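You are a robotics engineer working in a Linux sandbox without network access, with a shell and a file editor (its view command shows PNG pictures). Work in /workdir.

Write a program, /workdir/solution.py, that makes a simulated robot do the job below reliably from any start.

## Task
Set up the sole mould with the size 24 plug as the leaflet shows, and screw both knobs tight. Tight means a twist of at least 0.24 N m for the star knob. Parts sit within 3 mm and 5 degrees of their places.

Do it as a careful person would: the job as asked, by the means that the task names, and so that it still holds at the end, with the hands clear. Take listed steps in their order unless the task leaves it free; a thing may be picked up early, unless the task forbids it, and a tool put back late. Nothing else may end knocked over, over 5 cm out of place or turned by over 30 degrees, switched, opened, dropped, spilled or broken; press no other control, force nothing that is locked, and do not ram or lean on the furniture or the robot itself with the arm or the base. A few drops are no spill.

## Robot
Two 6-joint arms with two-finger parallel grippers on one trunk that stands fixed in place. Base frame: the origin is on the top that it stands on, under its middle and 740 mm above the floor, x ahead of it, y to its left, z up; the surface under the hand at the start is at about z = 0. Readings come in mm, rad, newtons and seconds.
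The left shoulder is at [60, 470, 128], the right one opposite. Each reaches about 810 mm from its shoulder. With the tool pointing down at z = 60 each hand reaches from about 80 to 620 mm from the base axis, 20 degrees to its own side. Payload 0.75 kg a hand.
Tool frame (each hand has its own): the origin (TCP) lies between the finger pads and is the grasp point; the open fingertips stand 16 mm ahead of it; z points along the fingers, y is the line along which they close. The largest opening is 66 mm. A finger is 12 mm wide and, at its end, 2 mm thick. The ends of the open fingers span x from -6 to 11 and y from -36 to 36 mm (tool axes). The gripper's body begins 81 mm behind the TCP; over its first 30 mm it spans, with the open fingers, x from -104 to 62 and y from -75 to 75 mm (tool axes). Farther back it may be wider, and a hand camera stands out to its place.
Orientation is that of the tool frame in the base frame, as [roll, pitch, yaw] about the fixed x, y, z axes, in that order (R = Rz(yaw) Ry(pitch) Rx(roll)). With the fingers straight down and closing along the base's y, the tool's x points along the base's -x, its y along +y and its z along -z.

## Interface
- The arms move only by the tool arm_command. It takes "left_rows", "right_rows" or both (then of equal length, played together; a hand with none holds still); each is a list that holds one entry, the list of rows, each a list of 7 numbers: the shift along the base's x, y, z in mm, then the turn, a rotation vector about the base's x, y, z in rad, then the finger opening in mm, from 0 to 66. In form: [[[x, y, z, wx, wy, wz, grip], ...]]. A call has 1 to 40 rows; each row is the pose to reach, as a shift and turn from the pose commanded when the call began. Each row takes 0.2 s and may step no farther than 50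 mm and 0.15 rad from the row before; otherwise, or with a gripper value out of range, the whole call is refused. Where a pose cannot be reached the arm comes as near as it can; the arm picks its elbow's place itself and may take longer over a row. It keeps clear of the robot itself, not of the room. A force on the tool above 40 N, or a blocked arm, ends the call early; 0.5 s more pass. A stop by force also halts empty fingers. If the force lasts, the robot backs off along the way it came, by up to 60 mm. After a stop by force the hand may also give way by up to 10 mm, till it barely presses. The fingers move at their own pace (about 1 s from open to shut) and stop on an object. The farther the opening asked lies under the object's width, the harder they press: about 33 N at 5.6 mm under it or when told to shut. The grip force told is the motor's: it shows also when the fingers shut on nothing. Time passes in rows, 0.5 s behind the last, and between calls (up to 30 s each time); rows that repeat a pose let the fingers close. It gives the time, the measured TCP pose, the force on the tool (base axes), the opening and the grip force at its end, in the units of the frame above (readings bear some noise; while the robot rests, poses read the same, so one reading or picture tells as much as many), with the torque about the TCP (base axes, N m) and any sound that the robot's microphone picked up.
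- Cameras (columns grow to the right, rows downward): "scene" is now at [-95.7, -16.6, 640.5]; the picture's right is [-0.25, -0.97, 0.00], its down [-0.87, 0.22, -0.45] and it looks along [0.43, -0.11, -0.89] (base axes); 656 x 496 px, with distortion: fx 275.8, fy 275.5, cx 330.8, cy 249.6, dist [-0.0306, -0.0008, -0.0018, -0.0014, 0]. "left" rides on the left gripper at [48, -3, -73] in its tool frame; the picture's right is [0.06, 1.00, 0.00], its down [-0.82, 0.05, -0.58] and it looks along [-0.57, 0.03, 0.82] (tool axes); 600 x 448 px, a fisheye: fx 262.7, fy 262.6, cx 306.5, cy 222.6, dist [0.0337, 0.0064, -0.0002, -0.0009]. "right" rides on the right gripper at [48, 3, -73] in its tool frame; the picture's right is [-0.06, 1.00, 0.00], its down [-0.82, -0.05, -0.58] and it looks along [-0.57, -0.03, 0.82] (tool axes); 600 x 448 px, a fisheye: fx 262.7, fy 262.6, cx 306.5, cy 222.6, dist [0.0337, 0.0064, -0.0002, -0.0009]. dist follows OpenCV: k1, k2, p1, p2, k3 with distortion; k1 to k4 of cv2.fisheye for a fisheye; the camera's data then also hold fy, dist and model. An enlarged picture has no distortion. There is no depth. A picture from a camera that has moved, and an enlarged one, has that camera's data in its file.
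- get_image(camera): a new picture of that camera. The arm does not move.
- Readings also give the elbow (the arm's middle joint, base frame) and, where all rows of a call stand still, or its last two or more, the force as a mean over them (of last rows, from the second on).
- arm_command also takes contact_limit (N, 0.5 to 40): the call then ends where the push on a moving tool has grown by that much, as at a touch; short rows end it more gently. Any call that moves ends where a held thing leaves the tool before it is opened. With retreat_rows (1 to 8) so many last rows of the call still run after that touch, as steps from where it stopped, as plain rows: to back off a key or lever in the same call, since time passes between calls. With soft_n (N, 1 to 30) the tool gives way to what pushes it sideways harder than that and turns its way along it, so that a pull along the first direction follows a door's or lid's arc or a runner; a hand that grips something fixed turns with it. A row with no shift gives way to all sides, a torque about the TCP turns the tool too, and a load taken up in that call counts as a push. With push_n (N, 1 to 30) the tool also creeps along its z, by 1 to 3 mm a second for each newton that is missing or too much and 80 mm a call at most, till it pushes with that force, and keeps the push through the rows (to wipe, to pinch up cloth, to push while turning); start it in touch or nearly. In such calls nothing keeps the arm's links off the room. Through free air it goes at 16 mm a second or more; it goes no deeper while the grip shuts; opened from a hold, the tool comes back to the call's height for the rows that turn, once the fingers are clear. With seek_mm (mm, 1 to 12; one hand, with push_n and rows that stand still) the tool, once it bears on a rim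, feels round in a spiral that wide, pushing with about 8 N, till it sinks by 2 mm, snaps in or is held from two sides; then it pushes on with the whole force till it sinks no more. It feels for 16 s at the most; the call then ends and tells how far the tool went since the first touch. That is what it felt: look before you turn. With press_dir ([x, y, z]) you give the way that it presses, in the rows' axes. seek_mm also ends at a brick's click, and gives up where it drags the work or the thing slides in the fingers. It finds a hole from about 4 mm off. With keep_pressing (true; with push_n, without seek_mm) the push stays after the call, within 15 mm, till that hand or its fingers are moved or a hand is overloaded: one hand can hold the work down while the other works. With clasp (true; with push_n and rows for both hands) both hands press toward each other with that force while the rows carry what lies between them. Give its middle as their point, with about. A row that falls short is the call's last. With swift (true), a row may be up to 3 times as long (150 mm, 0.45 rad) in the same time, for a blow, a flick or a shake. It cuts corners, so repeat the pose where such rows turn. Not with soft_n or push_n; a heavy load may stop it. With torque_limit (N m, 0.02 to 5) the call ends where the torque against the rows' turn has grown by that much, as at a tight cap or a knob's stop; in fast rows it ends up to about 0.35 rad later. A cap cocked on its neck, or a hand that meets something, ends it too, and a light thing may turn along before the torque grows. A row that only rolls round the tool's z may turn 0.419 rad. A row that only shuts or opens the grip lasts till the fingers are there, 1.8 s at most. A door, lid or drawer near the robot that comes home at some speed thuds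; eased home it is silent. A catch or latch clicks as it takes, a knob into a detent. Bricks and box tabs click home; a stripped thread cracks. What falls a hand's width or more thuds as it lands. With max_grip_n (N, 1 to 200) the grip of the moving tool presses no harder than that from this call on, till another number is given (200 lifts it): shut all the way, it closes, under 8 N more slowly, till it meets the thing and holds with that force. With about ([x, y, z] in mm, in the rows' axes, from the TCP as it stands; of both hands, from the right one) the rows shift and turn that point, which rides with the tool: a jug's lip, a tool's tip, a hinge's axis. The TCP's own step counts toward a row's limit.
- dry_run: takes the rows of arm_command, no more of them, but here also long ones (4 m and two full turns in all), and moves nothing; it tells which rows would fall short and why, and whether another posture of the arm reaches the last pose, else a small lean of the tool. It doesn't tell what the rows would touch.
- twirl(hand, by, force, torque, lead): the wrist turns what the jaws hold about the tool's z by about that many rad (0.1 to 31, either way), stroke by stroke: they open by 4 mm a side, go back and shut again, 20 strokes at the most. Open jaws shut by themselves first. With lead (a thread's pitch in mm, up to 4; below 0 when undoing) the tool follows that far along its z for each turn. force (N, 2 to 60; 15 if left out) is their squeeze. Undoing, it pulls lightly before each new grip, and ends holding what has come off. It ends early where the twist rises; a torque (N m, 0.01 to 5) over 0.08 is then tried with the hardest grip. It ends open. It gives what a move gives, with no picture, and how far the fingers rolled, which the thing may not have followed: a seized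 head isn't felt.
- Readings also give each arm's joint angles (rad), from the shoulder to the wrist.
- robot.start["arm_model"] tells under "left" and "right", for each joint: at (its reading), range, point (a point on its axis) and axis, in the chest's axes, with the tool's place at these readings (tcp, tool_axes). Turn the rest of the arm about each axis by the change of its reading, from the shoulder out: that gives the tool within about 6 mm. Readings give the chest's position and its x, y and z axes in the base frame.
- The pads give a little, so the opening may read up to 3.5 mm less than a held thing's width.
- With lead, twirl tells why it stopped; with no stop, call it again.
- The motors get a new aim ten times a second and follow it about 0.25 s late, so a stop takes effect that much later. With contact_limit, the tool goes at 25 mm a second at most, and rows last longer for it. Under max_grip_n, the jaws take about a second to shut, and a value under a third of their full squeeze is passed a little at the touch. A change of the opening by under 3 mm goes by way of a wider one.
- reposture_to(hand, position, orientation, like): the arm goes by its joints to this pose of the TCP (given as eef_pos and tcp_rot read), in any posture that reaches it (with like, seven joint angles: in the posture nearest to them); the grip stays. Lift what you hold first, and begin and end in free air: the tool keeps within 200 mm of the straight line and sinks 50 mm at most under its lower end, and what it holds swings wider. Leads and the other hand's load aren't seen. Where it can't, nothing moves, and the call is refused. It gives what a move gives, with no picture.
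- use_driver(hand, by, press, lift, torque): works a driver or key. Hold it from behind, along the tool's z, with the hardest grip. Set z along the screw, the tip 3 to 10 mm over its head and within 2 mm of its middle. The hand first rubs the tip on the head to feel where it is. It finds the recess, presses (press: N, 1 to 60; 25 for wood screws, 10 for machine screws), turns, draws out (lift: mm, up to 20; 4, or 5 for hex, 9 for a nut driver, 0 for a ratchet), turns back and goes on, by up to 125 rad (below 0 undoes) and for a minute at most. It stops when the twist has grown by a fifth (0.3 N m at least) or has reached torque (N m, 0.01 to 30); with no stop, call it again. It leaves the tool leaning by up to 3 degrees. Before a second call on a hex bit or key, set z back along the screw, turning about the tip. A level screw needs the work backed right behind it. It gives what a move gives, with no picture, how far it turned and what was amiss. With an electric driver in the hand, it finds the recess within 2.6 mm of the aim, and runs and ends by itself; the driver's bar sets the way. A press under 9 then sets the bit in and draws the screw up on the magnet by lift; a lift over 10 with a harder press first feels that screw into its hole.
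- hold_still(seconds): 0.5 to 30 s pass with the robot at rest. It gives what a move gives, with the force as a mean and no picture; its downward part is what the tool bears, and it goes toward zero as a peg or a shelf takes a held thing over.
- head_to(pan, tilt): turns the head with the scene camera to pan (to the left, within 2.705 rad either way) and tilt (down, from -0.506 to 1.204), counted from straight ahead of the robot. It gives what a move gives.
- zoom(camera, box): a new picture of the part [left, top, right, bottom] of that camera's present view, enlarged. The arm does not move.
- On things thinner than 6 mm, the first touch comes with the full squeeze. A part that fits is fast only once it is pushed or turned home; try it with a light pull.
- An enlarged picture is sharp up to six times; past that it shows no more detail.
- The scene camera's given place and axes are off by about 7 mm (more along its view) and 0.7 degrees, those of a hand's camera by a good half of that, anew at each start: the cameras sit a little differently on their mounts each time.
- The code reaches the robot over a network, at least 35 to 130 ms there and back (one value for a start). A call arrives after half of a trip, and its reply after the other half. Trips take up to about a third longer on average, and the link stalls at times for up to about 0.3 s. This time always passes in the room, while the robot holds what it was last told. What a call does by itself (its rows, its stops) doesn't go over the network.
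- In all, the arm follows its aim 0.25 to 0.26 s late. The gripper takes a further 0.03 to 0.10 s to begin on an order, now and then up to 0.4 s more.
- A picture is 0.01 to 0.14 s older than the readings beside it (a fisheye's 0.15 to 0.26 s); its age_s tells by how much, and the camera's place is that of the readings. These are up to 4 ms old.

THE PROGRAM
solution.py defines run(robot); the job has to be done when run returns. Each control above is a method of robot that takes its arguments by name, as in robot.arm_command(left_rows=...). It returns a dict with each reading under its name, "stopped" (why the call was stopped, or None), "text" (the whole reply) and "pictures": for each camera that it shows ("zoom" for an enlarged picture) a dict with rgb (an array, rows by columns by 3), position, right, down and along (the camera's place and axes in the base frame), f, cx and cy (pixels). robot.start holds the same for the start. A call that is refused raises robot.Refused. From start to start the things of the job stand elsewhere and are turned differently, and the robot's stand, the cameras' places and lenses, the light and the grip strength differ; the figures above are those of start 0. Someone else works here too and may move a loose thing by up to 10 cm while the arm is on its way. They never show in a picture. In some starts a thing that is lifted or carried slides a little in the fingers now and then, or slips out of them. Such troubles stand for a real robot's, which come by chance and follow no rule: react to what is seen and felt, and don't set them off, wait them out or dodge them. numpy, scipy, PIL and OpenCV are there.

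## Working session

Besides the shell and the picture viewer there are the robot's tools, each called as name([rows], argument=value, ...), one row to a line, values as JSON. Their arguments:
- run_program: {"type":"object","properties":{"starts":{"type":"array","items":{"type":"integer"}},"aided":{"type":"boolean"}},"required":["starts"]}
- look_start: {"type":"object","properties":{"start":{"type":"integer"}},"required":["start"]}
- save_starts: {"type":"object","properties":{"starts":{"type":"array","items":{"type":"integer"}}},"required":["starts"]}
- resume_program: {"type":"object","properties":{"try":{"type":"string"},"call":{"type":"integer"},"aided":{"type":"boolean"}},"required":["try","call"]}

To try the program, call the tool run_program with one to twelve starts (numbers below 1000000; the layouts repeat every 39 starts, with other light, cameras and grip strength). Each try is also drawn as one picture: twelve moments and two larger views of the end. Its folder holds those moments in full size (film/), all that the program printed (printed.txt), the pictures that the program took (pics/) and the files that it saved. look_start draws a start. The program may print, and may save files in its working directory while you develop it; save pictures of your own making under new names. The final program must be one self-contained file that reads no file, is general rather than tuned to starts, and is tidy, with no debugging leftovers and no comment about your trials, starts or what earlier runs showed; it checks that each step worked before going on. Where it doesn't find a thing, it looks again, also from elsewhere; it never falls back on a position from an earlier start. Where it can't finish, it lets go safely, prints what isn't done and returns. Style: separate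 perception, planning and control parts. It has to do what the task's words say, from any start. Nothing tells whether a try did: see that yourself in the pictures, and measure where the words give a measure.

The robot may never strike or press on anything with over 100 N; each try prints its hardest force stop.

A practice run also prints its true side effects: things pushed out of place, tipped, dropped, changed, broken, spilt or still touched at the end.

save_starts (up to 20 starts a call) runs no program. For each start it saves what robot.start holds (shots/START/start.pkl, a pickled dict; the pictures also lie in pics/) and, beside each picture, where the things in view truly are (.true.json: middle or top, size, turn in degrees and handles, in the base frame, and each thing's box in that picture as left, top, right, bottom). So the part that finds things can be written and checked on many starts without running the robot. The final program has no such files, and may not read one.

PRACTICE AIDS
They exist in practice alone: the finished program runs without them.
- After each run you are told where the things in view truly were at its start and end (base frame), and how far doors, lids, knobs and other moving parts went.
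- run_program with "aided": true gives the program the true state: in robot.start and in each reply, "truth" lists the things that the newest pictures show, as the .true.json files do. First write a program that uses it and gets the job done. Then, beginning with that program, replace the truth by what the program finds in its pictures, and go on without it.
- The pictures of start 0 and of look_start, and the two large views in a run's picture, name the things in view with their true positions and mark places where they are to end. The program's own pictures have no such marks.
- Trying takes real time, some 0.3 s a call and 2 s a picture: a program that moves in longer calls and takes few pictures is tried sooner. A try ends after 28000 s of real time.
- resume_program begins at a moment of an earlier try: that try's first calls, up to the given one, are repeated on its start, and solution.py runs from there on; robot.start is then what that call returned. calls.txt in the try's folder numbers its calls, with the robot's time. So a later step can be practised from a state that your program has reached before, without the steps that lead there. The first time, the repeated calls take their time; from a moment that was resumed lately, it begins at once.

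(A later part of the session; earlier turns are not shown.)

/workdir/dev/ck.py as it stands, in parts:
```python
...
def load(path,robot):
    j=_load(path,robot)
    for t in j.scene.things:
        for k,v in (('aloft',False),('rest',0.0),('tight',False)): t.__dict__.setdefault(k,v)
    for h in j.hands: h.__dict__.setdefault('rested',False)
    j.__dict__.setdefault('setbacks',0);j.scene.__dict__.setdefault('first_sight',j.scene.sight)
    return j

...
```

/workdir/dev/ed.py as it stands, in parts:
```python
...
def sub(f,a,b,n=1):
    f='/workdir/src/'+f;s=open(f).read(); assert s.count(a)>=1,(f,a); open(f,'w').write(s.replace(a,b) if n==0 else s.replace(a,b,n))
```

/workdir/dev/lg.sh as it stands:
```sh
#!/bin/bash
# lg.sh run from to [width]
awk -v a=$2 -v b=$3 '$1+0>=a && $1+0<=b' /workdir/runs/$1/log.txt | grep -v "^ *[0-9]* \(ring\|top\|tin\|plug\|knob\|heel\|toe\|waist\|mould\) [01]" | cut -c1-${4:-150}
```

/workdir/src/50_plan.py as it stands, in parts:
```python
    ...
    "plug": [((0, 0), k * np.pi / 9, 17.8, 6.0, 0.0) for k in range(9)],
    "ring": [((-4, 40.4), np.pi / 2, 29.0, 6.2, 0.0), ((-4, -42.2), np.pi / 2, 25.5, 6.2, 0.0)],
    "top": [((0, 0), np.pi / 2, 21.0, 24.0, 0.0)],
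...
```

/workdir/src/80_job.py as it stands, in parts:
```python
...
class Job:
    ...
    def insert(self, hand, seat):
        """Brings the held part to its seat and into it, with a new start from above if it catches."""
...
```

```bash
cd /workdir && cat src/20_shapes.py; cat src/33_search.py
```

```text
# ---- Shapes. A part's frame lies under its middle, with x from heel to toe. ----

def respaced(points, step=0.5):
    loop = np.r_[points, points[:1]]
    run = np.r_[0, np.cumsum(norm(np.diff(loop, axis=0)))]
    at = np.linspace(0, run[-1], int(run[-1] / step), endpoint=False)
    return np.c_[np.interp(at, run, loop[:, 0]), np.interp(at, run, loop[:, 1])]


def outward(outline):
    along = unit(np.roll(outline, -1, 0) - np.roll(outline, 1, 0))
    return np.c_[along[:, 1], -along[:, 0]]


def circle(radius, middle=(0, 0), ripple=0.0):
    angle = np.linspace(0, 2 * np.pi, 240, endpoint=False)
    return respaced((radius + ripple * np.cos(6 * angle))[:, None] * np.c_[np.cos(angle), np.sin(angle)] + middle)


def rectangle(length, width, radius=0.0, middle=(0, 0)):
    points = []
    for k, corner in enumerate([(1, 1), (-1, 1), (-1, -1), (1, -1)]):
        angle = np.linspace(k, k + 1, 8) * np.pi / 2
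        centre = np.multiply(corner, (length / 2 - radius, width / 2 - radius))
        points.extend(centre + (radius + 1e-3) * np.c_[np.cos(angle), np.sin(angle)])
    return respaced(np.array(points) + middle)


SOLE_POINTS = [
    (78.0, 3.0), (76.7, 10.4), (70.6, 19.1), (60.0, 26.0), (49.9, 29.6), (39.9, 31.1), (30.0, 31.4), (20.0, 30.5),
    (10.0, 28.5), (0.1, 26.3), (-10.0, 25.0), (-20.0, 24.7), (-35.0, 24.9), (-50.0, 24.7), (-60.0, 23.2),
    (-70.2, 18.3), (-76.3, 9.6), (-77.9, -1.0), (-76.0, -10.5), (-69.8, -18.7), (-59.9, -23.6), (-50.0, -25.3),
    (-35.0, -26.0), (-20.0, -27.2), (-5.0, -29.2), (10.0, -31.3), (20.0, -32.2), (30.0, -32.0), (40.0, -30.5),
    (50.0, -27.8), (60.2, -23.3), (70.2, -15.6), (76.5, -5.0)]


def sole(inset=0.0, first=-99.0, last=99.0):
    """The cavity's outline, drawn in by inset and cut off at two places along its length."""
    loop = np.array(SOLE_POINTS + SOLE_POINTS[:1], float)
    run = np.r_[0, np.cumsum(norm(np.diff(loop, axis=0)))]
    outline = CubicSpline(run, loop, bc_type="periodic")(np.linspace(0, run[-1], 1600, endpoint=False))
    outline -= inset * outward(outline)
    return respaced(outline[(outline[:, 0] >= first) & (outline[:, 0] <= last)])


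class Prism:
    """An upright prism with holes. edges names the edges that show: t(op), b(ottom) and s(ides)."""

    def __init__(self, outline, bottom, top, holes=(), edges="tbs", hole_edges="tb"):
        self.bottom, self.top, self.radius = bottom, top, norm(outline).max()
        self.loops = [(outline, outward(outline), edges)] + [(hole, -outward(hole), hole_edges) for hole in holes]
        self.corner = outline.min(0) - 12
        size = np.ceil((outline.max(0) + 12 - self.corner) * 4).astype(int)
        inside = np.zeros(size[::-1], np.uint8)
        for k, (loop, _, _) in enumerate(self.loops):
            cv2.fillPoly(inside, [np.rint((loop - self.corner) * 64).astype(np.int32)], int(k == 0), shift=4)
        self.depth = (cv2.distanceTransform(inside, cv2.DIST_L2, 5)
                      - cv2.distanceTransform(1 - inside, cv2.DIST_L2, 5)) / 4

    def depth_at(self, points):
        """How far the points lie inside the outline, seen from above; below zero outside it."""
        cell = np.rint((points[..., :2] - self.corner) * 4).astype(int)
        return self.depth[np.clip(cell[..., 1], 0, len(self.depth) - 1),
                          np.clip(cell[..., 0], 0, self.depth.shape[1] - 1)]

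    def hides(self, points, eye, margin):
        """Which points the prism, grown by margin, covers for the eye."""
        ray = unit(eye - points)
        crossings = (np.array([[self.bottom], [self.top]]) - points[:, 2]) / np.where(ray[:, 2], ray[:, 2], 1e-6)
        first = np.maximum(crossings.min(0), 1.0)
        last = np.min([crossings.max(0), norm(eye - points),
                       (norm(points[:, :2]) + self.radius) / (norm(ray[:, :2]) + 1e-6)], 0)
        passing = points[:, None] + np.linspace(first, last, 7).T[..., None] * ray[:, None]
        return (first < last) & (self.depth_at(passing).max(1) > -margin)

    def edge_points(self, eye, spacing):
        """Rows of point, direction and weight along the edges that are turned to the eye."""
        rows = []
        for loop, normal, edges in self.loops:
            facing = np.sum(normal * unit(eye[:2] - loop), 1)
            wall = np.sum(normal * (eye[:2] - loop), 1) / np.hypot(norm(eye[:2] - loop), eye[2] - self.bottom)
            smooth = np.sum(np.roll(normal, 2, 0) * np.roll(normal, -2, 0), 1) > 0.7
            chosen = smooth & (np.arange(len(loop)) % int(np.clip(spacing * 2, 1, len(loop) // 12)) == 0)
            along = np.c_[-normal[:, 1], normal[:, 0], np.zeros(len(loop))]
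            low = chosen & ((wall > 0.1) | (eye[2] < self.bottom))
            for letter, height, keep, weight in (("t", self.top, chosen, 1.0), ("b", self.bottom, low, 0.5)):
                if letter in edges:
                    count = keep.sum()
                    rows.append(np.c_[loop[keep], np.full(count, height), along[keep], np.full(count, weight)])
            if "s" in edges:
                heights = np.arange(self.bottom + 1.5, self.top - 1, min(spacing, 3.0))
                for k in np.flatnonzero(facing * np.roll(facing, -1) < 0):
                    rows.append(np.c_[np.tile(loop[k], (len(heights), 1)), heights,
                                      np.tile([0, 0, 1, 0.7], (len(heights), 1))])
        return np.concatenate(rows) if rows else np.zeros((0, 7))


MOULD_TOP = 25.6
CAVITY_FLOOR = 17.8
INSERT_HEIGHT = 15.7
RING_THICKNESS = 13.9
TOP_BOSS = 2.6
TOP_THICKNESS = 10.1
PLATES_TOP = MOULD_TOP + RING_THICKNESS + TOP_THICKNESS - TOP_BOSS
POST_TOP = 43.0
STUD_TOP = 59.8
POSTS = ((-86.0, -37.0), (86.0, 37.0))
PLUG_IN_WAIST = (-1.0, 0.1)
PLATE_HOLES = [circle(6.75, POSTS[0]), circle(8.75, POSTS[1])]

# Where each part's frame lies in the mould's frame when the part is in its place.
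SEATS = {
    "heel": flat(-54.0, -0.65, z=CAVITY_FLOOR),
    "toe": flat(44.1, -0.4, z=CAVITY_FLOOR),
    "waist": flat(-9.9, -1.3, z=CAVITY_FLOOR),
    "plug": flat(-10.9, -1.2, z=CAVITY_FLOOR),
    "ring": flat(0, 0, z=MOULD_TOP),
    "top": flat(0, 0, z=MOULD_TOP + RING_THICKNESS - TOP_BOSS),
}

SHAPES = {
    "mould": [Prism(rectangle(230, 144), CAVITY_FLOOR, MOULD_TOP, [sole(0.15)], edges="t"),
              Prism(rectangle(230, 144), 0, CAVITY_FLOOR, edges="b"),
              Prism(circle(5.9, POSTS[0]), MOULD_TOP, 46, edges="bs"),
              Prism(circle(7.95, POSTS[1]), MOULD_TOP, 46, edges="bs"),
              Prism(circle(3.9, POSTS[0]), 50, STUD_TOP - 1, edges="s"),
              Prism(circle(3.9, POSTS[1]), 50, STUD_TOP - 1, edges="s"),
              Prism(circle(3.0, POSTS[0]), STUD_TOP - 1, STUD_TOP, edges="t"),
              Prism(circle(3.0, POSTS[1]), STUD_TOP - 1, STUD_TOP, edges="t"),
              Prism(rectangle(266, 16), 2, CAVITY_FLOOR, edges="")],
    "heel": [Prism(sole(0.87, last=-30.7) - (-54.0, -0.65), 0, INSERT_HEIGHT)],
    "toe": [Prism(sole(0.81, first=10.9) - (44.1, -0.4), 0, INSERT_HEIGHT)],
    "waist": [Prism(sole(1.11, -27.75, 13.35) - (-7.2, -1.2), 0, INSERT_HEIGHT, [circle(9.46, PLUG_IN_WAIST)])],
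    "plug": [Prism(circle(8.8), 0, 15.4)],
    "ring": [Prism(rectangle(210, 110, 6.3), 0, RING_THICKNESS, [sole()] + PLATE_HOLES)],
    "top": [Prism(rectangle(210, 110, 6.3), 0, TOP_THICKNESS, PLATE_HOLES, hole_edges="t"),
            Prism(rectangle(60, 12.2, 1), TOP_THICKNESS, 35, edges="bs"),
            Prism(rectangle(68, 21, 2), 35, 42, edges="")],
    "knob": [Prism(circle(16.76, ripple=1.31), 12.9, 26.5), Prism(circle(12.15), 0, 12.9, edges="bs")],
    "leaflet": [Prism(rectangle(24, 420), 0, 6, edges="")]
    + [Prism(rectangle(200 - 0.57 * z, 432, middle=(83 + 0.285 * z, 0)), z, z + 22, edges="")
       for z in range(0, 264, 22)],
    "tin": [Prism(circle(49), 0, 60)],
    "pole": [Prism(circle(55), 0, 40), Prism(circle(32), 40, 700)],
    "foot": [Prism(circle(95), 0, 9), Prism(circle(62), 9, 170)],
}
PERIOD = {"plug": 0.0, "tin": 0.0, "knob": np.pi / 3}
RADIUS = {kind: max(prism.radius for prism in shape) for kind, shape in SHAPES.items()}
LARGE = ("mould", "ring", "top")
INSERTS = ("heel", "toe", "waist")
SMALL = (*INSERTS, "plug", "knob")
# Turns an insert over about its length, which leaves its outline nearly the same.
FLIP = frame(np.diag([1.0, -1.0, -1.0]), INSERT_HEIGHT * UP)
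# The slope of the tread's lines on the tops of heel and toe.
CHEVRON = 0.27
# The tilts at which a round part that has fallen may come to rest.
RESTS = {"plug": (0.0, np.pi / 2, np.pi), "knob": (0.0, 1.19, np.pi / 2, np.pi)}


def middle_of(kind):
    return SHAPES[kind][0].top / 2 * UP


def grounded(kind, axes):
    """The pose with these axes in which a part touches the table, its middle over the origin."""
    lowest = min((prism.loops[0][0] @ axes[2, :2]).min() + height * axes[2, 2]
                 for prism in SHAPES[kind] for height in (prism.bottom, prism.top))
    return frame(axes, (*-(axes @ middle_of(kind))[:2], -lowest))


def resting(kind, tilt):
    """The pose of a part that lies at the origin with its top tilted toward x."""
    return grounded(kind, about_y(tilt) @ about_z(np.pi / 6 if tilt else 0))


DIGITS = {
    2: [(-4.1, 1.8), (-3.5, 2.6), (-2.4, 2.85), (-1.2, 2.5), (-0.8, 1.4), (-1.35, 0.2), (-3.5, -1.7), (-4.1, -2.7),
        (-0.5, -2.7)],
    3: [(1.0, 1.85), (1.6, 2.65), (2.7, 2.9), (3.9, 2.5), (4.3, 1.55), (3.7, 0.5), (2.3, 0.05), (3.85, -0.35),
        (4.45, -1.45), (3.9, -2.5), (2.6, -2.85), (1.4, -2.5), (0.9, -1.65)],
    4: [(3.7, -3.0), (3.7, 2.85), (0.65, -1.3), (4.8, -1.3)],
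    5: [(4.55, 2.8), (1.5, 2.8), (1.2, 0.3), (2.85, 0.8), (4.1, 0.3), (4.55, -1.0), (4.0, -2.4), (2.65, -2.85),
        (1.45, -2.5), (1.0, -1.8)],
}
PLUG_SIZES = (23, 24, 25)
WANTED_SIZE = 24


# ---- Searching ----

RANDOM = np.random.default_rng(0)


def edge_field(colours):
    """Each pixel's edge as a vector at twice the angle of its normal, of length one where the edge is clear."""
    dx, dy = cv2.Sobel(colours, cv2.CV_32F, 1, 0) / 8, cv2.Sobel(colours, cv2.CV_32F, 0, 1) / 8
    field = np.dstack([(dx * dx - dy * dy).sum(-1), 2 * (dx * dy).sum(-1)])
    size = norm(field)
    strength = np.clip((np.sqrt(size) / (40 + colours.mean(-1)) - 0.015) / 0.07, 0, 1)
    return field * (strength / (size + 1e-6))[..., None]


def doubled(normals):
    x, y = np.moveaxis(normals, -1, 0)
    return np.stack([x * x - y * y, 2 * x * y], -1)


def align(item, view, things, others=(), widen=1.0):
    """Tries many poses of the view or of one thing, spread by its covariance, and moves it to the best."""
    picture = view.pictures[0]
    field = edge_field(picture.smooth) * picture.usable[..., None]
    item.expected = item.pose
    for cov in (item.cov * widen ** 2, item.cov * widen ** 2 / 16):
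        traces = traces_of([View([picture], view.pose)], things, list(things) + list(others))
        if not traces:
            return
        pixels, normals, weights, slopes = (
            np.concatenate([getattr(trace, name) for trace in traces])
            for name in ("pixels", "normals", "weights", "by_view" if item is view else "by_thing"))
        chosen = RANDOM.choice(len(pixels), min(len(pixels), 200), replace=False)
        pixels, slopes = pixels[chosen], slopes[chosen].reshape(-1, 6)
        wanted = doubled(normals[chosen]) * weights[chosen, None] / weights[chosen].sum()
        information = np.linalg.inv(cov + np.diag([1e-4] * 3 + [1e-8] * 3))
        leverage = slopes.T @ slopes / len(chosen)
        stray = np.sqrt(np.trace(leverage @ cov))
        steps = RANDOM.multivariate_normal(np.zeros(6), cov * 1.3, int(np.clip(20 * stray ** 2, 500, 20000)))
        for blur in np.geomspace(np.clip(stray / 8, 1, 5), 0.8, 4):
            blurred = cv2.GaussianBlur(field, (0, 0), blur)
            at = (pixels + (steps @ slopes.T).reshape(len(steps), -1, 2)).astype(np.float32)
            score = cv2.remap(blurred, at, None, cv2.INTER_LINEAR).reshape(len(steps), -1) @ wanted.ravel()
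            score -= 0.003 * np.sum(steps @ information * steps, 1)
            best = steps[np.argsort(-score)[:len(steps) // 40]]
            scatter = np.linalg.inv(4 * information + 4 * leverage / blur ** 2)
            steps = np.r_[best, np.repeat(best, 19, 0)
                          + RANDOM.multivariate_normal(np.zeros(6), scatter, 19 * len(best))]
        item.pose = nudged(item.pose, best[0])


HUES = {"heel": (27, 14), "toe": (212, 20), "plug": (50, 18), "knob": (0, 14)}
TABLE_TINT = np.array([0.78, 1.0, 0.92])


def likeness(colours, kind, table):
    """How well the colours suit a kind of thing, from 0 to 1, in the light that gives the table its colour."""
    colours = (colours * TABLE_TINT / table).astype(np.float32)
    hue, saturation, value = np.moveaxis(cv2.cvtColor(colours, cv2.COLOR_RGB2HSV), -1, 0)
    if kind in HUES:
        middle, width = HUES[kind]
        return np.clip(2.5 - 2 * abs(wrapped(hue - middle, 360)) / width, 0, 1) * np.clip(saturation / 0.1 - 1.5, 0, 1)
    green = (colours[..., 1] - (colours[..., 0] + colours[..., 2]) / 2) / (value + 0.02)
    if kind == "table":
        return np.clip(green / 0.04 - 1, 0, 1) * np.clip(value / 0.1 - 3, 0, 1) * (abs(hue - 155) < 50)
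    bright = (value - {"leaflet": 1.25, "waist": 0.8}.get(kind, 0.3)) / 0.2
    return np.clip(2.4 - green / 0.05, 0, 1) * np.clip(4 - saturation / 0.1, 0, 1) * np.clip(bright, 0, 1)


def template(prism, yaw, cell, half):
    """The outline's edges and, as a third layer, its inside against the ground around it."""
    steps = cell * np.arange(-half, half + 1)
    depth = prism.depth_at(np.dstack(np.meshgrid(steps, steps)) @ about_z(yaw)[:2, :2])
    band = np.exp(-0.5 * (depth / (0.7 * cell)) ** 2)
    edges = doubled(unit(np.dstack(np.gradient(depth)[::-1]))) * band[..., None] / band.sum()
    inside, around = depth > 1, (depth < -2) & (depth > -9)
    return np.dstack([edges, 0.6 * (inside / inside.sum() - around / around.sum())]).astype(np.float32)


def plane_pixels(view, picture, xs, ys, height):
    points = np.dstack([*np.meshgrid(xs, ys), np.full((len(ys), len(xs)), height)])
    return picture.pixels(carry(inverse(view.pose), points))


def locate(view, picture, kind, middle, reach, cell, table=None, level=0.0, turns=(0, np.pi), apart=25.0):
    """Yields poses of an upright thing within reach of middle and within a range of turns, the best first."""
    prism = SHAPES[kind][0]
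    half = int((prism.radius + 9) / cell)
    xs, ys = (centre + cell * np.arange(-count - half, count + half + 1)
              for centre, count in zip(middle, (np.broadcast_to(reach, 2) / cell).astype(int)))
    pixels = plane_pixels(view, picture, xs, ys, level + prism.top)
    colours = picture.colours(pixels)
    layers = np.dstack([edge_field(colours), 0 * colours[..., 0] if table is None else likeness(colours, kind, table)])
    layers = (layers * picture.shows(pixels)[..., None]).astype(np.float32)
    span = min(turns[1], PERIOD.get(kind, 2 * np.pi) / 2)
    yaws = turns[0] + np.linspace(-span, span, int(np.ceil(span * prism.radius / cell)) + 1)
    best, which = np.full((len(ys) - 2 * half, len(xs) - 2 * half), -1, np.float32), 0
    for k, yaw in enumerate(yaws):
        score = cv2.matchTemplate(layers, template(prism, yaw, cell, half), cv2.TM_CCORR)
        best, which = np.maximum(best, score), np.where(score > best, k, which)
    while best.max() > 0.15:
        row, column = np.unravel_index(best.argmax(), best.shape)
        yield flat(xs[column + half], ys[row + half], yaws[which[row, column]], level), float(best.max())
        cv2.circle(best, (int(column), int(row)), int(apart / cell), 0, -1)


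PAINTS = {"plug": ("plug",), "knob": ("knob", "plug"), "heel": ("heel",), "toe": ("toe",), "waist": ("metal",)}
WARM = ("plug", "knob", "heel", "tin")


def paint_match(view, picture, thing, tints):
    """How well a small part covers the patches of its colours, from 0 to 1."""
    labels = np.full(picture.usable.shape, -1)
    eye = carry(inverse(thing.pose), view.place)
    for k, prism in sorted(enumerate(thing.shape), key=lambda pair: -abs(eye[2] - (pair[1].top + pair[1].bottom) / 2)):
        labels[silhouette(picture, view.pose, thing.pose, prism) > 0] = k
    labels[picture.usable == 0] = -1
    common = sum(tint[labels == k].sum() for k, tint in enumerate(tints))
    return common / (np.sum(labels >= 0) + sum(tint.sum() for tint in tints) - common + 1)


def tints_of(view, picture, kind, table, others):
    """Where the picture shows the colours of a small part, apart from other things that have them too."""
    free = picture.usable.copy()
    for other in others:
        if other.kind in (WARM if kind in WARM else LARGE * (kind == "waist")) and may_show(view, picture, other):
            for prism in other.shape:
                free[cv2.dilate(silhouette(picture, view.pose, other.pose, prism), None) > 0] = 0
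    return [likeness(picture.smooth, paint, table) * free for paint in PAINTS[kind]]


def match_rests(view, kind, middle, level, table, others):
    """Tries all ways that a plug or knob may lie near a point of an enlarged picture.

    Returns the best score, up to 2, and the thing lying that way.
    """
    picture, results = view.pictures[0], []
    tints = tints_of(view, picture, kind, table, others)
    rows, columns = np.indices(picture.usable.shape)
    pixel, reach = picture.pixels(carry(inverse(view.pose), middle)), picture.focal[0] / norm(middle - view.place)
    for _ in range(4):
        near = np.hypot(columns - pixel[0], rows - pixel[1]) < 1.6 * RADIUS[kind] * reach
        weights = sum(tints) * near + 1e-9 * near
        pixel = np.array([np.sum(columns * weights), np.sum(rows * weights)]) / max(weights.sum(), 1e-9)
    ray = view.pose[:3, :3] @ np.r_[(pixel - picture.centre) / picture.focal, 1]

    def match(thing):
        align(thing, view, [thing], others)
        fit([view], [thing], others, reaches=(4, 3, 2, 1.5))
        return support([view], [thing], others)[0] + paint_match(view, picture, thing, [tint * near for tint in tints])

    def match_spins(knob):
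        start, tries = knob.pose, []
        for spin in (-0.35, 0.0, 0.35):
            knob.pose = start @ flat(0, 0, spin)
            knob.cov = np.diag(np.square([1.0, 1.0, 0.7 + 3 * knob.aloft, 0.04, 0.04, 0.06]))
            knob.free_spin(0.15)
            tries.append((match(knob), knob.pose))
        score, knob.pose = max(tries, key=lambda result: result[0])
        knob.unspin(start)
        return score

    for rest in RESTS[kind]:
        on_side = np.sin(rest) > 0.1
        period = PERIOD[kind] if not on_side else np.pi if kind == "plug" else 2 * np.pi
        height = level + carry(resting(kind, rest), middle_of(kind))[2]
        x, y, _ = view.place + ray * (height - view.place[2]) / ray[2]
        for heading in np.arange(0, max(period, 0.1) - 0.01, np.pi / 6):
            thing = Thing(kind, flat(x, y, heading, level) @ resting(kind, rest))
            thing.rest, thing.aloft = rest, level > 3
            thing.cov = lying(2.0, 0.2) + thing.aloft * np.diag(np.square([2, 2, 5, 0.1, 0.1, 0]))
            score = match(thing)
            if on_side and kind == "knob" and score > 0.9:
                score = match_spins(thing)
            results.append((score, thing))
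    DEBUG and log("  rests", kind, [(round(float(s), 2), round(t.rest, 1), round(np.degrees(np.arctan2(t.pose[1, 2], t.pose[0, 2])))) for s, t in sorted(results, key=lambda r: -r[0])[:5]])
    return max(results, key=lambda result: result[0])


def attitudes(view, kind, middle, tint):
    """Rough poses of an insert near a point of an enlarged picture, in any attitude but for FLIP; the best first."""
    picture, back = view.pictures[0], inverse(view.pose)
    depth = carry(back, middle)[2]
    scale = 24 * depth / (RADIUS[kind] * picture.focal[0])
    colours, usable = (cv2.resize(layers.astype(np.float32), None, None, scale, scale, cv2.INTER_AREA)
                       for layers in (np.dstack([picture.smooth, 100 * tint]), picture.usable))
    field = cv2.GaussianBlur(edge_field(colours) * usable[..., None], (0, 0), 1.2)
    shifts = grid(*[np.arange(-20, 21, 2.0)] * 2)
    edges, results = {}, []
    for tilt, spin in product(np.linspace(0, np.pi / 2, 7), np.arange(28) * np.pi / 14):
        for heading in np.linspace(0, 2 * np.pi, max(1, round(26 * np.sin(tilt))), endpoint=False):
            axes = about_z(heading) @ about_y(tilt) @ about_z(spin)
            pose = frame(axes, middle - axes @ middle_of(kind))
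            eye = carry(inverse(pose), view.place)
            cell = tuple(np.rint(6 * unit(eye - middle_of(kind))))
            rows = edges[cell] = edges[cell] if cell in edges else own_edges(SHAPES[kind], eye, 3.5)
            pixels, ahead = (picture.pixels(carry(back @ pose, rows[:, :3] + step * rows[:, 3:6])) for step in (0, 0.1))
            wanted = -doubled(unit(ahead - pixels)) * rows[:, 6:] / (rows[:, 6].sum() + 40)
            at = ((pixels + 0.5) * scale - 0.5 + shifts[:, None]).astype(np.float32)
            scores = cv2.remap(field, at, None, cv2.INTER_LINEAR).reshape(len(shifts), -1) @ wanted.ravel()
            shift = view.pose[:3, :2] @ shifts[scores.argmax()] * depth / (scale * picture.focal[0])
            results.append((scores.max() * (1.1 if tilt == 0 else 1), shifted(pose, shift)))
    return [pose for _, pose in sorted(results, key=lambda result: -result[0])]


def tread(view, insert):
    """How much more the face that is in view shows the chevrons of a tread than their mirror image."""
    picture, (x, y) = view.pictures[0], np.meshgrid(np.arange(-45, 45, 0.3), np.arange(-30, 30, 0.3))
    height = INSERT_HEIGHT * (carry(inverse(insert.pose), view.place)[2] > INSERT_HEIGHT / 2)

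    def lines(slope):
        face = np.dstack([x - slope * abs(y), y, np.full(x.shape, height)])
        pixels = picture.pixels(carry(inverse(view.pose) @ insert.pose, face))
        light = np.log(10 + picture.colours(pixels).mean(-1))
        inside = (insert.shape[0].depth_at(face) > 4) & picture.shows(pixels)
        return np.sum(cv2.blur((light - cv2.GaussianBlur(light, (9, 1), 0)) * inside, (1, 25)) ** 2) + 1e-9

    return lines(CHEVRON) / lines(-CHEVRON)


def match_attitudes(view, kind, middle, table, others):
    """Tries all ways that an insert may lie near a point of an enlarged picture.

    Returns the share of its edges that were met, and the thing lying that way.
    """
    picture, ray = view.pictures[0], unit(middle - view.place)
    tint = tints_of(view, picture, kind, table, others)[0]

    def match(pose, spread):
        thing = Thing(kind, pose, spread * np.array([2, 2, 2, 0.1, 0.1, 0.1]))
        thing.cov[:3, :3] += (8 * spread) ** 2 * np.outer(ray, ray)
        align(thing, view, [thing])
        fit([view], [thing], reaches=(4, 3, 2, 2, 1.5, 1.5))
        share = support([view], [thing])[0]
        return share + paint_match(view, picture, thing, [tint]) / 2, share, thing

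    def best(results):
        return max(results, key=lambda result: result[0])

    rough = []
    for pose in attitudes(view, kind, middle, tint):
        if len(rough) < 24 and all(norm(difference(pose, other) * (1, 1, 1, 30, 30, 30)) > 9 for other in rough):
            rough.append(pose)
    results = [match(pose, 1.0) for pose in rough]
    DEBUG and log("  attitudes", kind, [(round(float(a), 2), round(float(b), 2), round(float(tilt_of(t.pose)), 1)) for a, b, t in sorted(results, key=lambda r: -r[0])[:6]])
    pose = best(results)[2].pose
    faces = [best(match(start, spread) for spread in (0.3, 0.6, 1.2)) for start in (pose, pose @ FLIP)]
    faces.sort(key=lambda face: -carry(inverse(face[2].pose), view.place)[2])
    DEBUG and log("  faces", [(round(float(a), 3), round(float(b), 3), round(float(tilt_of(t.pose)), 2)) for a, b, t in faces], "tread %.2f" % tread(view, faces[0][2]))
    return (best(faces) if kind == "waist" else faces[int(tread(view, faces[0][2]) < 1.6)])[1:]


def read_plug(view, picture, plug):
    """How well the plug's top matches each size's digits, and by how much these are turned on it."""
    steps = np.arange(-8.6, 8.61, 0.2)
    face = np.dstack([*np.meshgrid(steps, steps), np.full((len(steps),) * 2, plug.shape[0].top)])
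    light = np.log(10 + picture.colours(picture.pixels(carry(inverse(view.pose) @ plug.pose, face)))[..., :2].mean(-1))
    ink = cv2.morphologyEx(light, cv2.MORPH_BLACKHAT, cv2.getStructuringElement(cv2.MORPH_ELLIPSE, (13, 13)))
    ink = np.minimum(ink, np.percentile(ink, 95)) * (norm(face[..., :2]) < 7.2)

    def match(size, angle):
        stamp = np.zeros((71, 71), np.uint8)
        strokes = [np.rint((np.array(DIGITS[digit]) @ about_z(angle)[:2, :2].T * 5 + 35) * 16).astype(np.int32)
                   for digit in divmod(size, 10)]
        cv2.polylines(stamp, strokes, False, 255, 3, cv2.LINE_AA, 4)
        stamp = cv2.GaussianBlur(stamp.astype(np.float32), (0, 0), 1.3)
        return cv2.matchTemplate(ink, stamp, cv2.TM_CCOEFF_NORMED).max()

    results = {}
    for size in PLUG_SIZES:
        rough = max((match(size, angle), angle) for angle in np.radians(np.arange(0, 360, 4)))[1]
        angles = np.radians(np.arange(-7, 8))
        matches = [match(size, rough + angle) for angle in angles]
        curve = np.polyfit(angles, matches, 2)
        results[size] = max(matches), rough + np.clip(-curve[1] / (2 * min(curve[0], -1e-6)), -0.07, 0.07)
    return results
```

```bash
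cd /workdir && cat dev/ed.py dev/rs.py; python3 - <<'E'
import sys; sys.path.insert(0,'dev')
from ed import *
sub('src/50_plan.py','''"ring": [((-4, 40.4), np.pi / 2, 29.0, 6.2, 0.0), ((-4, -42.2), np.pi / 2, 25.5, 6.2, 0.0)],''','''"ring": [((3, 41.0), np.pi / 2, 28.0, 6.2, 0.0), ((4, -42.7), np.pi / 2, 24.5, 6.2, 0.0)],''')
E
grep -n '"ring": \[((' src/50_plan.py; for s in 47 51 53; do echo == $s; grep -n "Setback\|CHECKPOINT\|Not done" runs/054_start$s/log.txt | cut -c1-140; done
```

```text
def between(f,a,b,new):
    f="/workdir/src/"+f;s=open(f).read();i=s.index(a);j=s.index(b,i) if b else len(s);open(f,"w").write(s[:i]+new+s[j:])
def sub(f,a,b,n=1):
    f='/workdir/src/'+f;s=open(f).read(); assert s.count(a)>=1,(f,a); open(f,'w').write(s.replace(a,b) if n==0 else s.replace(a,b,n))
def run(robot):
    if robot.start['time_s']<1: return
    j=resume(robot,RESUME)
    if CALL:
        j.robot.n=CALL;j.stale=True;j.setbacks=1
        for h in j.hands: h.take(robot.start);h.command=h.command_for(h.joints);h.parked=None;h.grip=min(66,max(h.opening,30))
    if STOP: globals()['STEPS']=STEPS[:STOP]
    j.work();j.park()
18:    "ring": [((-4, 40.4), np.pi / 2, 29.0, 6.2, 0.0), ((-4, -42.2), np.pi / 2, 25.5, 6.2, 0.0)],
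== 47
52:  83 CHECKPOINT ck1 83 94.8 real 152
102: 166 CHECKPOINT ck2 166 176.1 real 233
107: 178 Setback: the waist insert is not where it was
164: 257 CHECKPOINT ck3 257 290.7 real 381
199: 315 CHECKPOINT ck4 315 348.6 real 452
214: 344 Setback: the ring plate does not go in
236: 385 Setback: the right arm was stopped: stopped in row 6 (right hand): the held thing left the tool; the commanded pose is now the meas
252: 409 Setback: the ring plate is out of reach
268: 428 Setback: the ring plate is out of reach
284: 448 Setback: the ring plate is out of reach
300: 468 Setback: the ring plate is out of reach
321: 504 Setback: the right arm was stopped: stopped in row 7 (right hand): the held thing left the tool; the commanded pose is now the meas
342: 544 Setback: the right arm was stopped: stopped in row 7 (right hand): the held thing left the tool; the commanded pose is now the meas
343: 546 Not done: ring plate, top plate, star knob, star knob
== 51
56:  89 CHECKPOINT ck1 89 96.3 real 163
89: 146 CHECKPOINT ck2 146 153.6 real 216
126: 204 CHECKPOINT ck3 204 218.0 real 275
173: 285 CHECKPOINT ck4 285 304.2 real 376
197: 332 Setback: the left arm was stopped: stopped (left hand): the held thing left the tool; the commanded pose is now the measured one
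218: 372 Setback: the left arm was stopped: stopped in row 6 (left hand): the held thing left the tool; the commanded pose is now the measur
239: 410 Setback: the left arm was stopped: stopped in row 6 (left hand): the held thing left the tool; the commanded pose is now the measur
260: 448 Setback: the left arm was stopped: stopped in row 7 (left hand): the held thing left the tool; the commanded pose is now the measur
281: 486 Setback: the left arm was stopped: stopped in row 7 (left hand): the held thing left the tool; the commanded pose is now the measur
302: 524 Setback: the left arm was stopped: stopped in row 7 (left hand): the held thing left the tool; the commanded pose is now the measur
323: 562 Setback: the left arm was stopped: stopped in row 6 (left hand): the held thing left the tool; the commanded pose is now the measur
344: 600 Setback: the right arm was stopped: stopped in row 7 (right hand): the held thing left the tool; the commanded pose is now the meas
345: 602 Not done: ring plate, top plate, star knob, star knob
== 53
52:  84 CHECKPOINT ck1 84 94.2 real 171
93: 150 CHECKPOINT ck2 150 162.3 real 235
138: 227 CHECKPOINT ck3 227 244.6 real 317
174: 285 CHECKPOINT ck4 285 308.5 real 394
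183: 311 Setback: the left arm was stopped: stopped in row 17 (left hand): the held thing left the tool; the commanded pose is now the measu
197: 334 Setback: the ring plate is out of reach
211: 353 Setback: the ring plate is out of reach
225: 372 Setback: the ring plate is out of reach
239: 391 Setback: the ring plate is out of reach
253: 410 Setback: the ring plate is out of reach
267: 429 Setback: the ring plate is out of reach
281: 448 Setback: the ring plate is out of reach
282: 448 Not done: ring plate, top plate, star knob, star knobTraceback (most recent call last):
  File "<stdin>", line 3, in <module>
  File "/workdir/dev/ed.py", line 4, in sub
    f='/workdir/src/'+f;s=open(f).read(); assert s.count(a)>=1,(f,a); open(f,'w').write(s.replace(a,b) if n==0 else s.replace(a,b,n))
                          ~~~~^^^
FileNotFoundError: [Errno 2] No such file or directory: '/workdir/src/src/50_plan.py'
```

```bash
cd /workdir && cat src/30_camera.py | sed -n 60,270p; cat dev/lib.py | head -60
```

```text
        step = norm(ahead - behind)
        return step, step / (40 + (ahead + behind).mean(-1) / 2)


class Belief:
    """A pose and its covariance, in the terms of nudged(). A search leaves the former pose in expected."""

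    def __init__(self, pose, spread):
        self.pose = pose
        self.cov = np.diag(np.square(spread)) if np.ndim(spread) == 1 else spread
        self.expected = None

    @property
    def place(self):
        return self.pose[:3, 3]


class Thing(Belief):
    def __init__(self, kind, pose, spread=np.zeros(6)):
        super().__init__(pose, spread)
        self.kind, self.shape = kind, SHAPES[kind]
        self.seated = self.tight = self.aloft = False
        self.rest, self.size = 0.0, None

    @property
    def middle(self):
        return carry(self.pose, middle_of(self.kind))

    def put_to_rest(self):
        """Notes which way an insert lies, and lays it exactly on the table if it seems to rest there."""
        tilt, axes = tilt_of(self.pose), self.pose[:3, :3]
        self.rest = round(tilt / (np.pi / 2)) * np.pi / 2
        axes = turn((self.rest - tilt) * unit(np.cross(UP, axes[:, 2]))) @ axes
        pose = shifted(grounded(self.kind, axes), self.middle * (1, 1, 0))
        self.aloft = abs(self.rest - tilt) > 0.09 or norm(carry(pose, middle_of(self.kind)) - self.middle) > 3
        if not self.aloft:
            self.pose = pose

    def free_spin(self, spread):
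        """Allows for a turn about its own axis."""
        self.cov[3:, 3:] += spread ** 2 * np.outer(self.pose[:3, 2], self.pose[:3, 2])

    def unspin(self, reference):
        """Moves the turn about its own axis, by which it differs from a pose, from its pose into its shape."""
        spin = flat(0, 0, yaw_of(inverse(reference) @ self.pose))
        self.pose = self.pose @ inverse(spin)
        self.shape = [Prism(prism.loops[0][0] @ spin[:2, :2].T, prism.bottom, prism.top, edges=prism.loops[0][2])
                      for prism in self.shape]


class View(Belief):
    """The pictures that one camera took from one pose."""

    def __init__(self, pictures, pose, spread=np.zeros(6)):
        super().__init__(pose, spread)
        self.pictures = pictures


def own_edges(shape, eye, spacing):
    """Rows of point, direction and weight along those edges of a shape that it does not hide itself."""
    rows = np.concatenate([prism.edge_points(eye, spacing) for prism in shape])
    for prism in shape:
        own = abs(prism.depth_at(rows[:, :3])) < 0.5
        rows = rows[~np.where(own, prism.hides(rows[:, :3], eye, -0.6), prism.hides(rows[:, :3], eye, 0.7))]
    return rows


class Trace:
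    """The edge points of one thing that one picture should show."""

    def __init__(self, view, picture, thing, others):
        self.view, self.picture, self.thing = view, picture, thing
        eye = carry(inverse(thing.pose), view.place)
        spacing = max(4 * norm(eye) / picture.focal[0], 3.0 if thing.kind in LARGE else 1.2)
        rows = own_edges(thing.shape, eye, spacing)
        rows = rows[picture.shows(picture.pixels(carry(inverse(view.pose) @ thing.pose, rows[:, :3])))]
        for other in others:
            if other is not thing and len(rows) and may_cover(other, thing, view.place):
                back = inverse(other.pose)
                for prism in other.shape:
                    rows = rows[~prism.hides(carry(back @ thing.pose, rows[:, :3]), carry(back, view.place), 0.7)]
        self.points, self.directions, self.weights = rows[:, :3], rows[:, 3:6], rows[:, 6]

    def project(self):
        """Sets the points' pixels, their edges' normals and the pixels' derivatives by the two poses."""
        world = carry(self.thing.pose, self.points)
        axes = self.view.pose[:3, :3]
        local = (world - self.view.place) @ axes
        self.pixels = self.picture.pixels(local)
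        slope = self.picture.gradient(local) @ axes.T
        along = unit(np.einsum("nij,nj->ni", slope, self.directions @ self.thing.pose[:3, :3].T))
        self.normals = np.c_[along[:, 1], -along[:, 0]]
        self.by_thing = np.concatenate([slope, np.cross((world - self.thing.place)[:, None], slope)], -1)
        self.by_view = -np.concatenate([slope, np.cross((world - self.view.place)[:, None], slope)], -1)

    def match(self, reach):
        """Finds for each point the most likely edge within reach pixels; returns its offset and weight."""
        offsets = np.arange(-np.ceil(reach) - 1, np.ceil(reach) + 1.1, 0.5)
        step, strength = self.picture.contrast(self.pixels, self.normals, offsets)
        peak = np.zeros(step.shape, bool)
        peak[:, 1:-1] = (step[:, 1:-1] >= step[:, :-2]) & (step[:, 1:-1] > step[:, 2:])
        merit = peak * np.sqrt(np.minimum(strength, 0.5)) * np.exp(-0.7 * (offsets / reach) ** 2)
        rows, best = np.arange(len(step)), np.clip(merit.argmax(1), 1, len(offsets) - 2)
        before, at, after = step[rows, best - 1], step[rows, best], step[rows, best + 1]
        offset = offsets[best] + np.clip(0.25 * (before - after) / np.minimum(before - 2 * at + after, -1e-6), -1, 1)
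        return offset, peak[rows, best] * np.clip((strength[rows, best] - 0.03) / 0.1, 0, 1)


def may_cover(other, thing, eye):
    sight = unit(thing.place - eye)
    return norm(np.cross(other.place - eye, sight)) < RADIUS[other.kind] + RADIUS[thing.kind] + 40


def may_show(view, picture, thing):
    middle = carry(inverse(view.pose), thing.place)
    radius = RADIUS[thing.kind] + 20
    if thing.kind == "leaflet" or middle[2] < -radius or (picture.model == "fisheye" and norm(middle) > 420 + radius):
        return False
    pixel = picture.pixels(middle)
    return middle[2] < 2 * radius or np.all(
        abs(pixel - picture.size / 2) < picture.size / 2 + 2 * radius * picture.focal / middle[2])


def silhouette(picture, camera, pose, prism):
    """The pixels that a prism covers."""
    cover = np.zeros_like(picture.usable)
    slices = []
    for height in np.linspace(prism.bottom, prism.top, 8):
        loops = [np.c_[loop[::2], np.full(len(loop[::2]), height)] for loop, _, _ in prism.loops]
        loops = [picture.pixels(carry(inverse(camera) @ pose, loop)) for loop in loops]
        slices.append([np.rint(np.clip(loop, -9000, 9000)).astype(np.int32) for loop in loops])
        cv2.fillPoly(cover, slices[-1], 1)
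    if prism.radius < 20:
        cv2.fillConvexPoly(cover, cv2.convexHull(np.concatenate([loops[0] for loops in slices])), 1)
    return cover


def traces_of(views, things, others):
    traces = [Trace(view, picture, thing, others) for view in views for picture in view.pictures
              for thing in things if may_show(view, picture, thing)]
    traces = [trace for trace in traces if len(trace.points) >= 6]
    for trace in traces:
        trace.project()
    return traces


def fit(views, things, others=(), reaches=(6, 4, 3, 2, 1.5, 1.5)):
    """Moves the views and things, as far as their covariances allow, till the edges meet the pictures."""
    free = [item for item in list(views) + list(things) if item.cov.any()]
    slot = {id(item): slice(6 * k, 6 * k + 6) for k, item in enumerate(free)}
    priors = [(item.pose if item.expected is None else item.expected,
               np.linalg.inv(item.cov + np.diag([1e-6] * 3 + [1e-10] * 3))) for item in free]
    for round_, reach in enumerate(reaches):
        if round_ % 3 == 0:
            traces = traces_of(views, things, list(things) + list(others))
        matrix, vector = np.zeros((6 * len(free),) * 2), np.zeros(6 * len(free))
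        for item, (pose, information) in zip(free, priors):
            at = slot[id(item)]
            matrix[at, at] = information
            vector[at] = information @ difference(pose, item.pose)
        for trace in traces:
            trace.project()
            offset, weight = trace.match(reach)
            # Neighbouring points share their errors, so a long trace counts for less per point.
            weight = weight * trace.weights / (1 + (offset / (0.4 * reach)) ** 2) / (0.3 + len(offset) / 200)
            parts = [(slot[id(item)], np.einsum("ni,nij->nj", trace.normals, slope))
                     for item, slope in ((trace.view, trace.by_view), (trace.thing, trace.by_thing))
                     if id(item) in slot]
            for at, rows in parts:
                vector[at] += rows.T @ (weight * offset)
                for other, columns in parts:
                    matrix[at, other] += rows.T @ (weight[:, None] * columns)
        cov = np.linalg.inv(matrix)
        for item in free:
            item.pose = nudged(item.pose, (cov @ vector)[slot[id(item)]])
    for item in free:
        item.cov, item.expected = cov[slot[id(item)], slot[id(item)]], None


def support(views, things, others=()):
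    """The share of the things' visible edge points that lie on an edge, and how many are visible."""
    hits = total = count = 0
    for trace in traces_of(views, things, list(things) + list(others)):
        offset, weight = trace.match(2.0)
        hits += np.sum(trace.weights * weight * np.exp(-(offset / 1.5) ** 2))
        total += trace.weights.sum()
        count += len(offset)
    return hits / max(total, 1), count


def sweep(traces, slopes, steps, reach=60):
    """Scores each row of steps by how well the traces meet edges when moved along their slopes."""
    offsets = np.arange(-reach, reach + 1.0)
    score = np.zeros(len(steps))
    total = 0
    for trace, slope in zip(traces, slopes):
        stride = max(1, len(trace.points) // 150)
        pixels, normals, weights = trace.pixels[::stride], trace.normals[::stride], trace.weights[::stride]
        strength = np.clip((trace.picture.contrast(pixels, normals, offsets)[1] - 0.03) / 0.15, 0, 1)
        strength = cv2.GaussianBlur(strength, (5, 1), 1.0)
        across = np.einsum("ni,nij->nj", normals, slope[::stride]) @ steps.T
        cell = np.clip(np.rint(across).astype(int) + reach, 0, 2 * reach)
        score += weights @ np.take_along_axis(strength, cell, 1)
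        total += weights.sum()
    return score / max(total, 1)


def grid(*axes):
    return np.stack(np.meshgrid(*axes, indexing="ij"), -1).reshape(-1, len(axes))


import glob,sys,json,pickle,os
for f in sorted(glob.glob('/workdir/src/*.py')): exec(compile(open(f).read(),f,'exec'),globals())
sys.path.insert(0,'/workdir/dev')
from mont import mont
np.set_printoptions(precision=2,suppress=True,linewidth=170)
def pdata(f):
    p=json.load(open(f.replace('.png','.json'))); p['rgb']=cv2.imread(f)[:,:,::-1].copy(); return p
def pic(f): return Picture(pdata(f))
def draw(view,things,k=0,scale=1,others=()):
    p=view.pictures[k];im=cv2.resize(p.rgb[:,:,::-1],None,fx=scale,fy=scale,interpolation=cv2.INTER_CUBIC).copy()
    for t in traces_of([View([p],view.pose)],things,list(things)+list(others)):
        o,w=t.match(2)
        for uv,a,b in zip(t.pixels,o,w):
            cv2.circle(im,tuple(np.rint(((uv+.5)*scale-.5)*16).astype(int).tolist()),12,(0,255,0) if b>.3 and abs(a)<1.2 else (255,0,255),-1,cv2.LINE_AA,4)
    return im
KIND={'heel':'heel','toe':'toe','waist':'waist','size':'plug','star':'knob','ring':'ring','top':'top'}
def truths(th): return [(KIND[t['name'].split()[0]],flat(*t['centre'][:2],np.radians(t['yaw']))) for t in th if t['name'].split()[0] in KIND]
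def mould_truth(th):
    pl=sorted([t['centre'] for t in th if t['name']=='size plug' and t['yaw']==-90]);return flat(pl[0][0]+110,pl[0][1]+310,-np.pi/2)
```

```bash
cd /workdir && python3 - <<'E'
import sys; sys.path.insert(0,'dev')
from ed import *
sub('50_plan.py','''"ring": [((-4, 40.4), np.pi / 2, 29.0, 6.2, 0.0), ((-4, -42.2), np.pi / 2, 25.5, 6.2, 0.0)],''','''"ring": [((3, 41.0), np.pi / 2, 28.0, 6.2, 0.0), ((4, -42.7), np.pi / 2, 24.5, 6.2, 0.0)],''')
sub('../dev/ck.py',"j.__dict__.setdefault('setbacks',0);","j.__dict__.setdefault('setbacks',0);j.__dict__.setdefault('troubles',(Setback,robot.Refused,ValueError,IndexError,cv2.error));")
E
dev/lg.sh 054_start47 315 430 170; ls runs/054_start47 runs/054_start47/film; ls runs/054_start47/pics | tail -5
```

```text
 315   settle 1 [-0.1 -0.2  0.2 -0.1 -0.  -0. ] mould 0.82/219 heel 0.95/81 toe 0.96/129 waist 0.88/330
 315 {23: (0.75, -0.2), 24: (0.91, -1.7), 25: (0.73, -4.3)}
 315   plug turned by -1.7
 315 Done: size 24 plug
 315 CHECKPOINT ck4 315 348.6 real 452
 320 MOVE ring left 0.74 w 25.5 slant 0.30 rest 0.0 True [355. 340.   0.] (np.float64(0.0), array([362., -68.]))
 324   settle 1 [ 0.1  0.2 -0.1  0.  -0.  -0. ] ring 0.96/281 knob 0.93/17
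 327   settle 1 [ 0.   0.1  0.1  0.1  0.  -0. ] ring 0.95/249
 333   at [-0.4 -1.5  0.5  0.1  0.2 -0.2]
 334   gripped 26.2 25.5 22.9
 337   held 0.89 [ 5.  -0.6  1.8  1.   8.6 -3.2]
 337   settle 1 [-0. -0.  0. -0.  0. -0.] knob 0.96/26
 337     TRUE ring  [345. 342.  63.] mine-true [-1.2  2.8 -0.3] yaw -29.0 -29.7
 341   held 0.82 [ 2.  -0.1  0.4  0.3  4.1 -1.3]
 341   settle 1 [-0.3 -0.2 -0.1  0.   0.  -0. ] mould 0.83/84 heel 1.00/23 toe 1.00/37 knob 0.94/70 waist 0.98/54
 341     TRUE ring  [360. -56. 113.] mine-true [-2.7  2.3 -0. ] yaw -89.0 -89.6
 344   held 0.86 [ 5.9 -0.6  1.4  1.8  8.  -4.5]
 344   settle 1 [-0.1  0.1 -0.3 -0.   0.   0.1] mould 0.67/16 heel 1.00/25 toe 0.99/41 knob 0.94/49 plug 0.85/21 waist 0.97/69 plug 0.83/19
 344     TRUE ring  [366. -66.  83.] mine-true [-3.   2.6  0.1] yaw -87.0 -87.1
 344 Setback: the ring plate does not go in
 345 While letting go: the left arm was stopped: stopped in row 4 (left hand): the held thing left the tool; the commanded pose is now the measured one
 357 {23: (0.97, -89.5), 24: (0.77, -95.4), 25: (0.88, -91.1)}
 358 {23: (0.89, -90.0), 24: (0.75, -86.5), 25: (0.97, -91.5)}
 361 aloft ring [(0.93, np.float64(0.67), array([382., -65.,  34.])), (0.93, np.float64(0.42), array([386., -66.,  29.])), (0.57, np.float64(0.4), array([392., -89.,  29.
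 367   settle 1 [-0.3 -0.1 -0.3 -0.  -0.1 -0.1] mould 0.76/154 heel 0.95/37 toe 0.98/44 waist 0.94/69 plug 0.88/23 knob 0.95/60 knob 0.90/70
 367   inspect ring 0.95
 367   sits ring 0.1 39.2 [10.   4.9 19.6 -9.4  2.5  6.8]
 370 MOVE ring right 0.15 w 25.5 slant 0.05 rest 0.0 True [372. -63.  45.] (np.float64(0.0), array([362., -68.]))
 374   settle 1 [-0.   0.3  0.2  0.1 -0.1  0. ] mould 0.97/89 toe 0.97/44 waist 0.98/67 plug 0.90/27
 374   inspect ring 0.94
 377   settle 1 [-0.1  0.1  0.2 -0.  -0.  -0. ] mould 0.92/74 toe 0.99/53 waist 0.96/66 plug 0.91/26
 377   inspect ring 0.95
 383   at [-0.8  0.5  0.3 -0.3  0.3 -0.3]
 384   gripped 26.2 25.5 22.5
 385 Setback: the right arm was stopped: stopped in row 6 (right hand): the held thing left the tool; the commanded pose is now the measured one
 397 {23: (0.98, -89.5), 24: (0.77, -95.3), 25: (0.88, -91.1)}
 398 {23: (0.89, -90.0), 24: (0.74, -85.4), 25: (0.97, -91.4)}
 401 aloft ring [(0.94, np.float64(0.64), array([385., -67.,  30.])), (0.94, np.float64(0.46), array([389., -69.,  26.])), (0.6, np.float64(0.42), array([382., -45.,  27.
 403   ROUTE tight -2.1618768814329314
 406   settle 1 [ 0.4 -0.  -0.4 -0.1  0.   0. ] top 1.00/62 plug 0.95/33 plug 0.95/37
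 406   inspect ring 0.57
 406   sits ring -29.3 -28.6 [ -29.6 -465.   -28.9    0.2    0.1  -67.8]
 408   ROUTE tight -1.9387168130325563
 409 Setback: the ring plate is out of reach
 417 {23: (0.98, -89.7), 24: (0.77, -95.7), 25: (0.88, -91.3)}
 418 {23: (0.89, -89.9), 24: (0.75, -85.2), 25: (0.97, -91.4)}
 421 aloft ring [(0.94, np.float64(0.64), array([385., -67.,  30.])), (0.94, np.float64(0.46), array([389., -69.,  25.])), (0.6, np.float64(0.42), array([382., -45.,  27.
 423   ROUTE tight -1.9171874871678938
 426   settle 1 [ 0.   0.1 -0.1 -0.1  0.   0. ] top 1.00/64 plug 0.96/33 plug 0.95/38
 426   inspect ring 0.56
 426   sits ring -29.2 -28.6 [ -29.7 -464.9  -28.9    0.2    0.   -67.8]
 427   ROUTE tight -1.4167033621279188
 428 Setback: the ring plate is out of reach
runs/054_start47:
calls.txt
ck1.pkl
ck2.pkl
ck3.pkl
ck4.pkl
film
film.png
log.txt
pics
printed.txt
solution.py

runs/054_start47/film:
00_0s.png
01_34s.png
02_79s.png
03_107s.png
04_156s.png
05_213s.png
06_314s.png
07_415s.png
08_472s.png
09_535s.png
10_598s.png
11_663s.png
571_right.png
578_right.json
578_right.png
581_right.json
581_right.png
```

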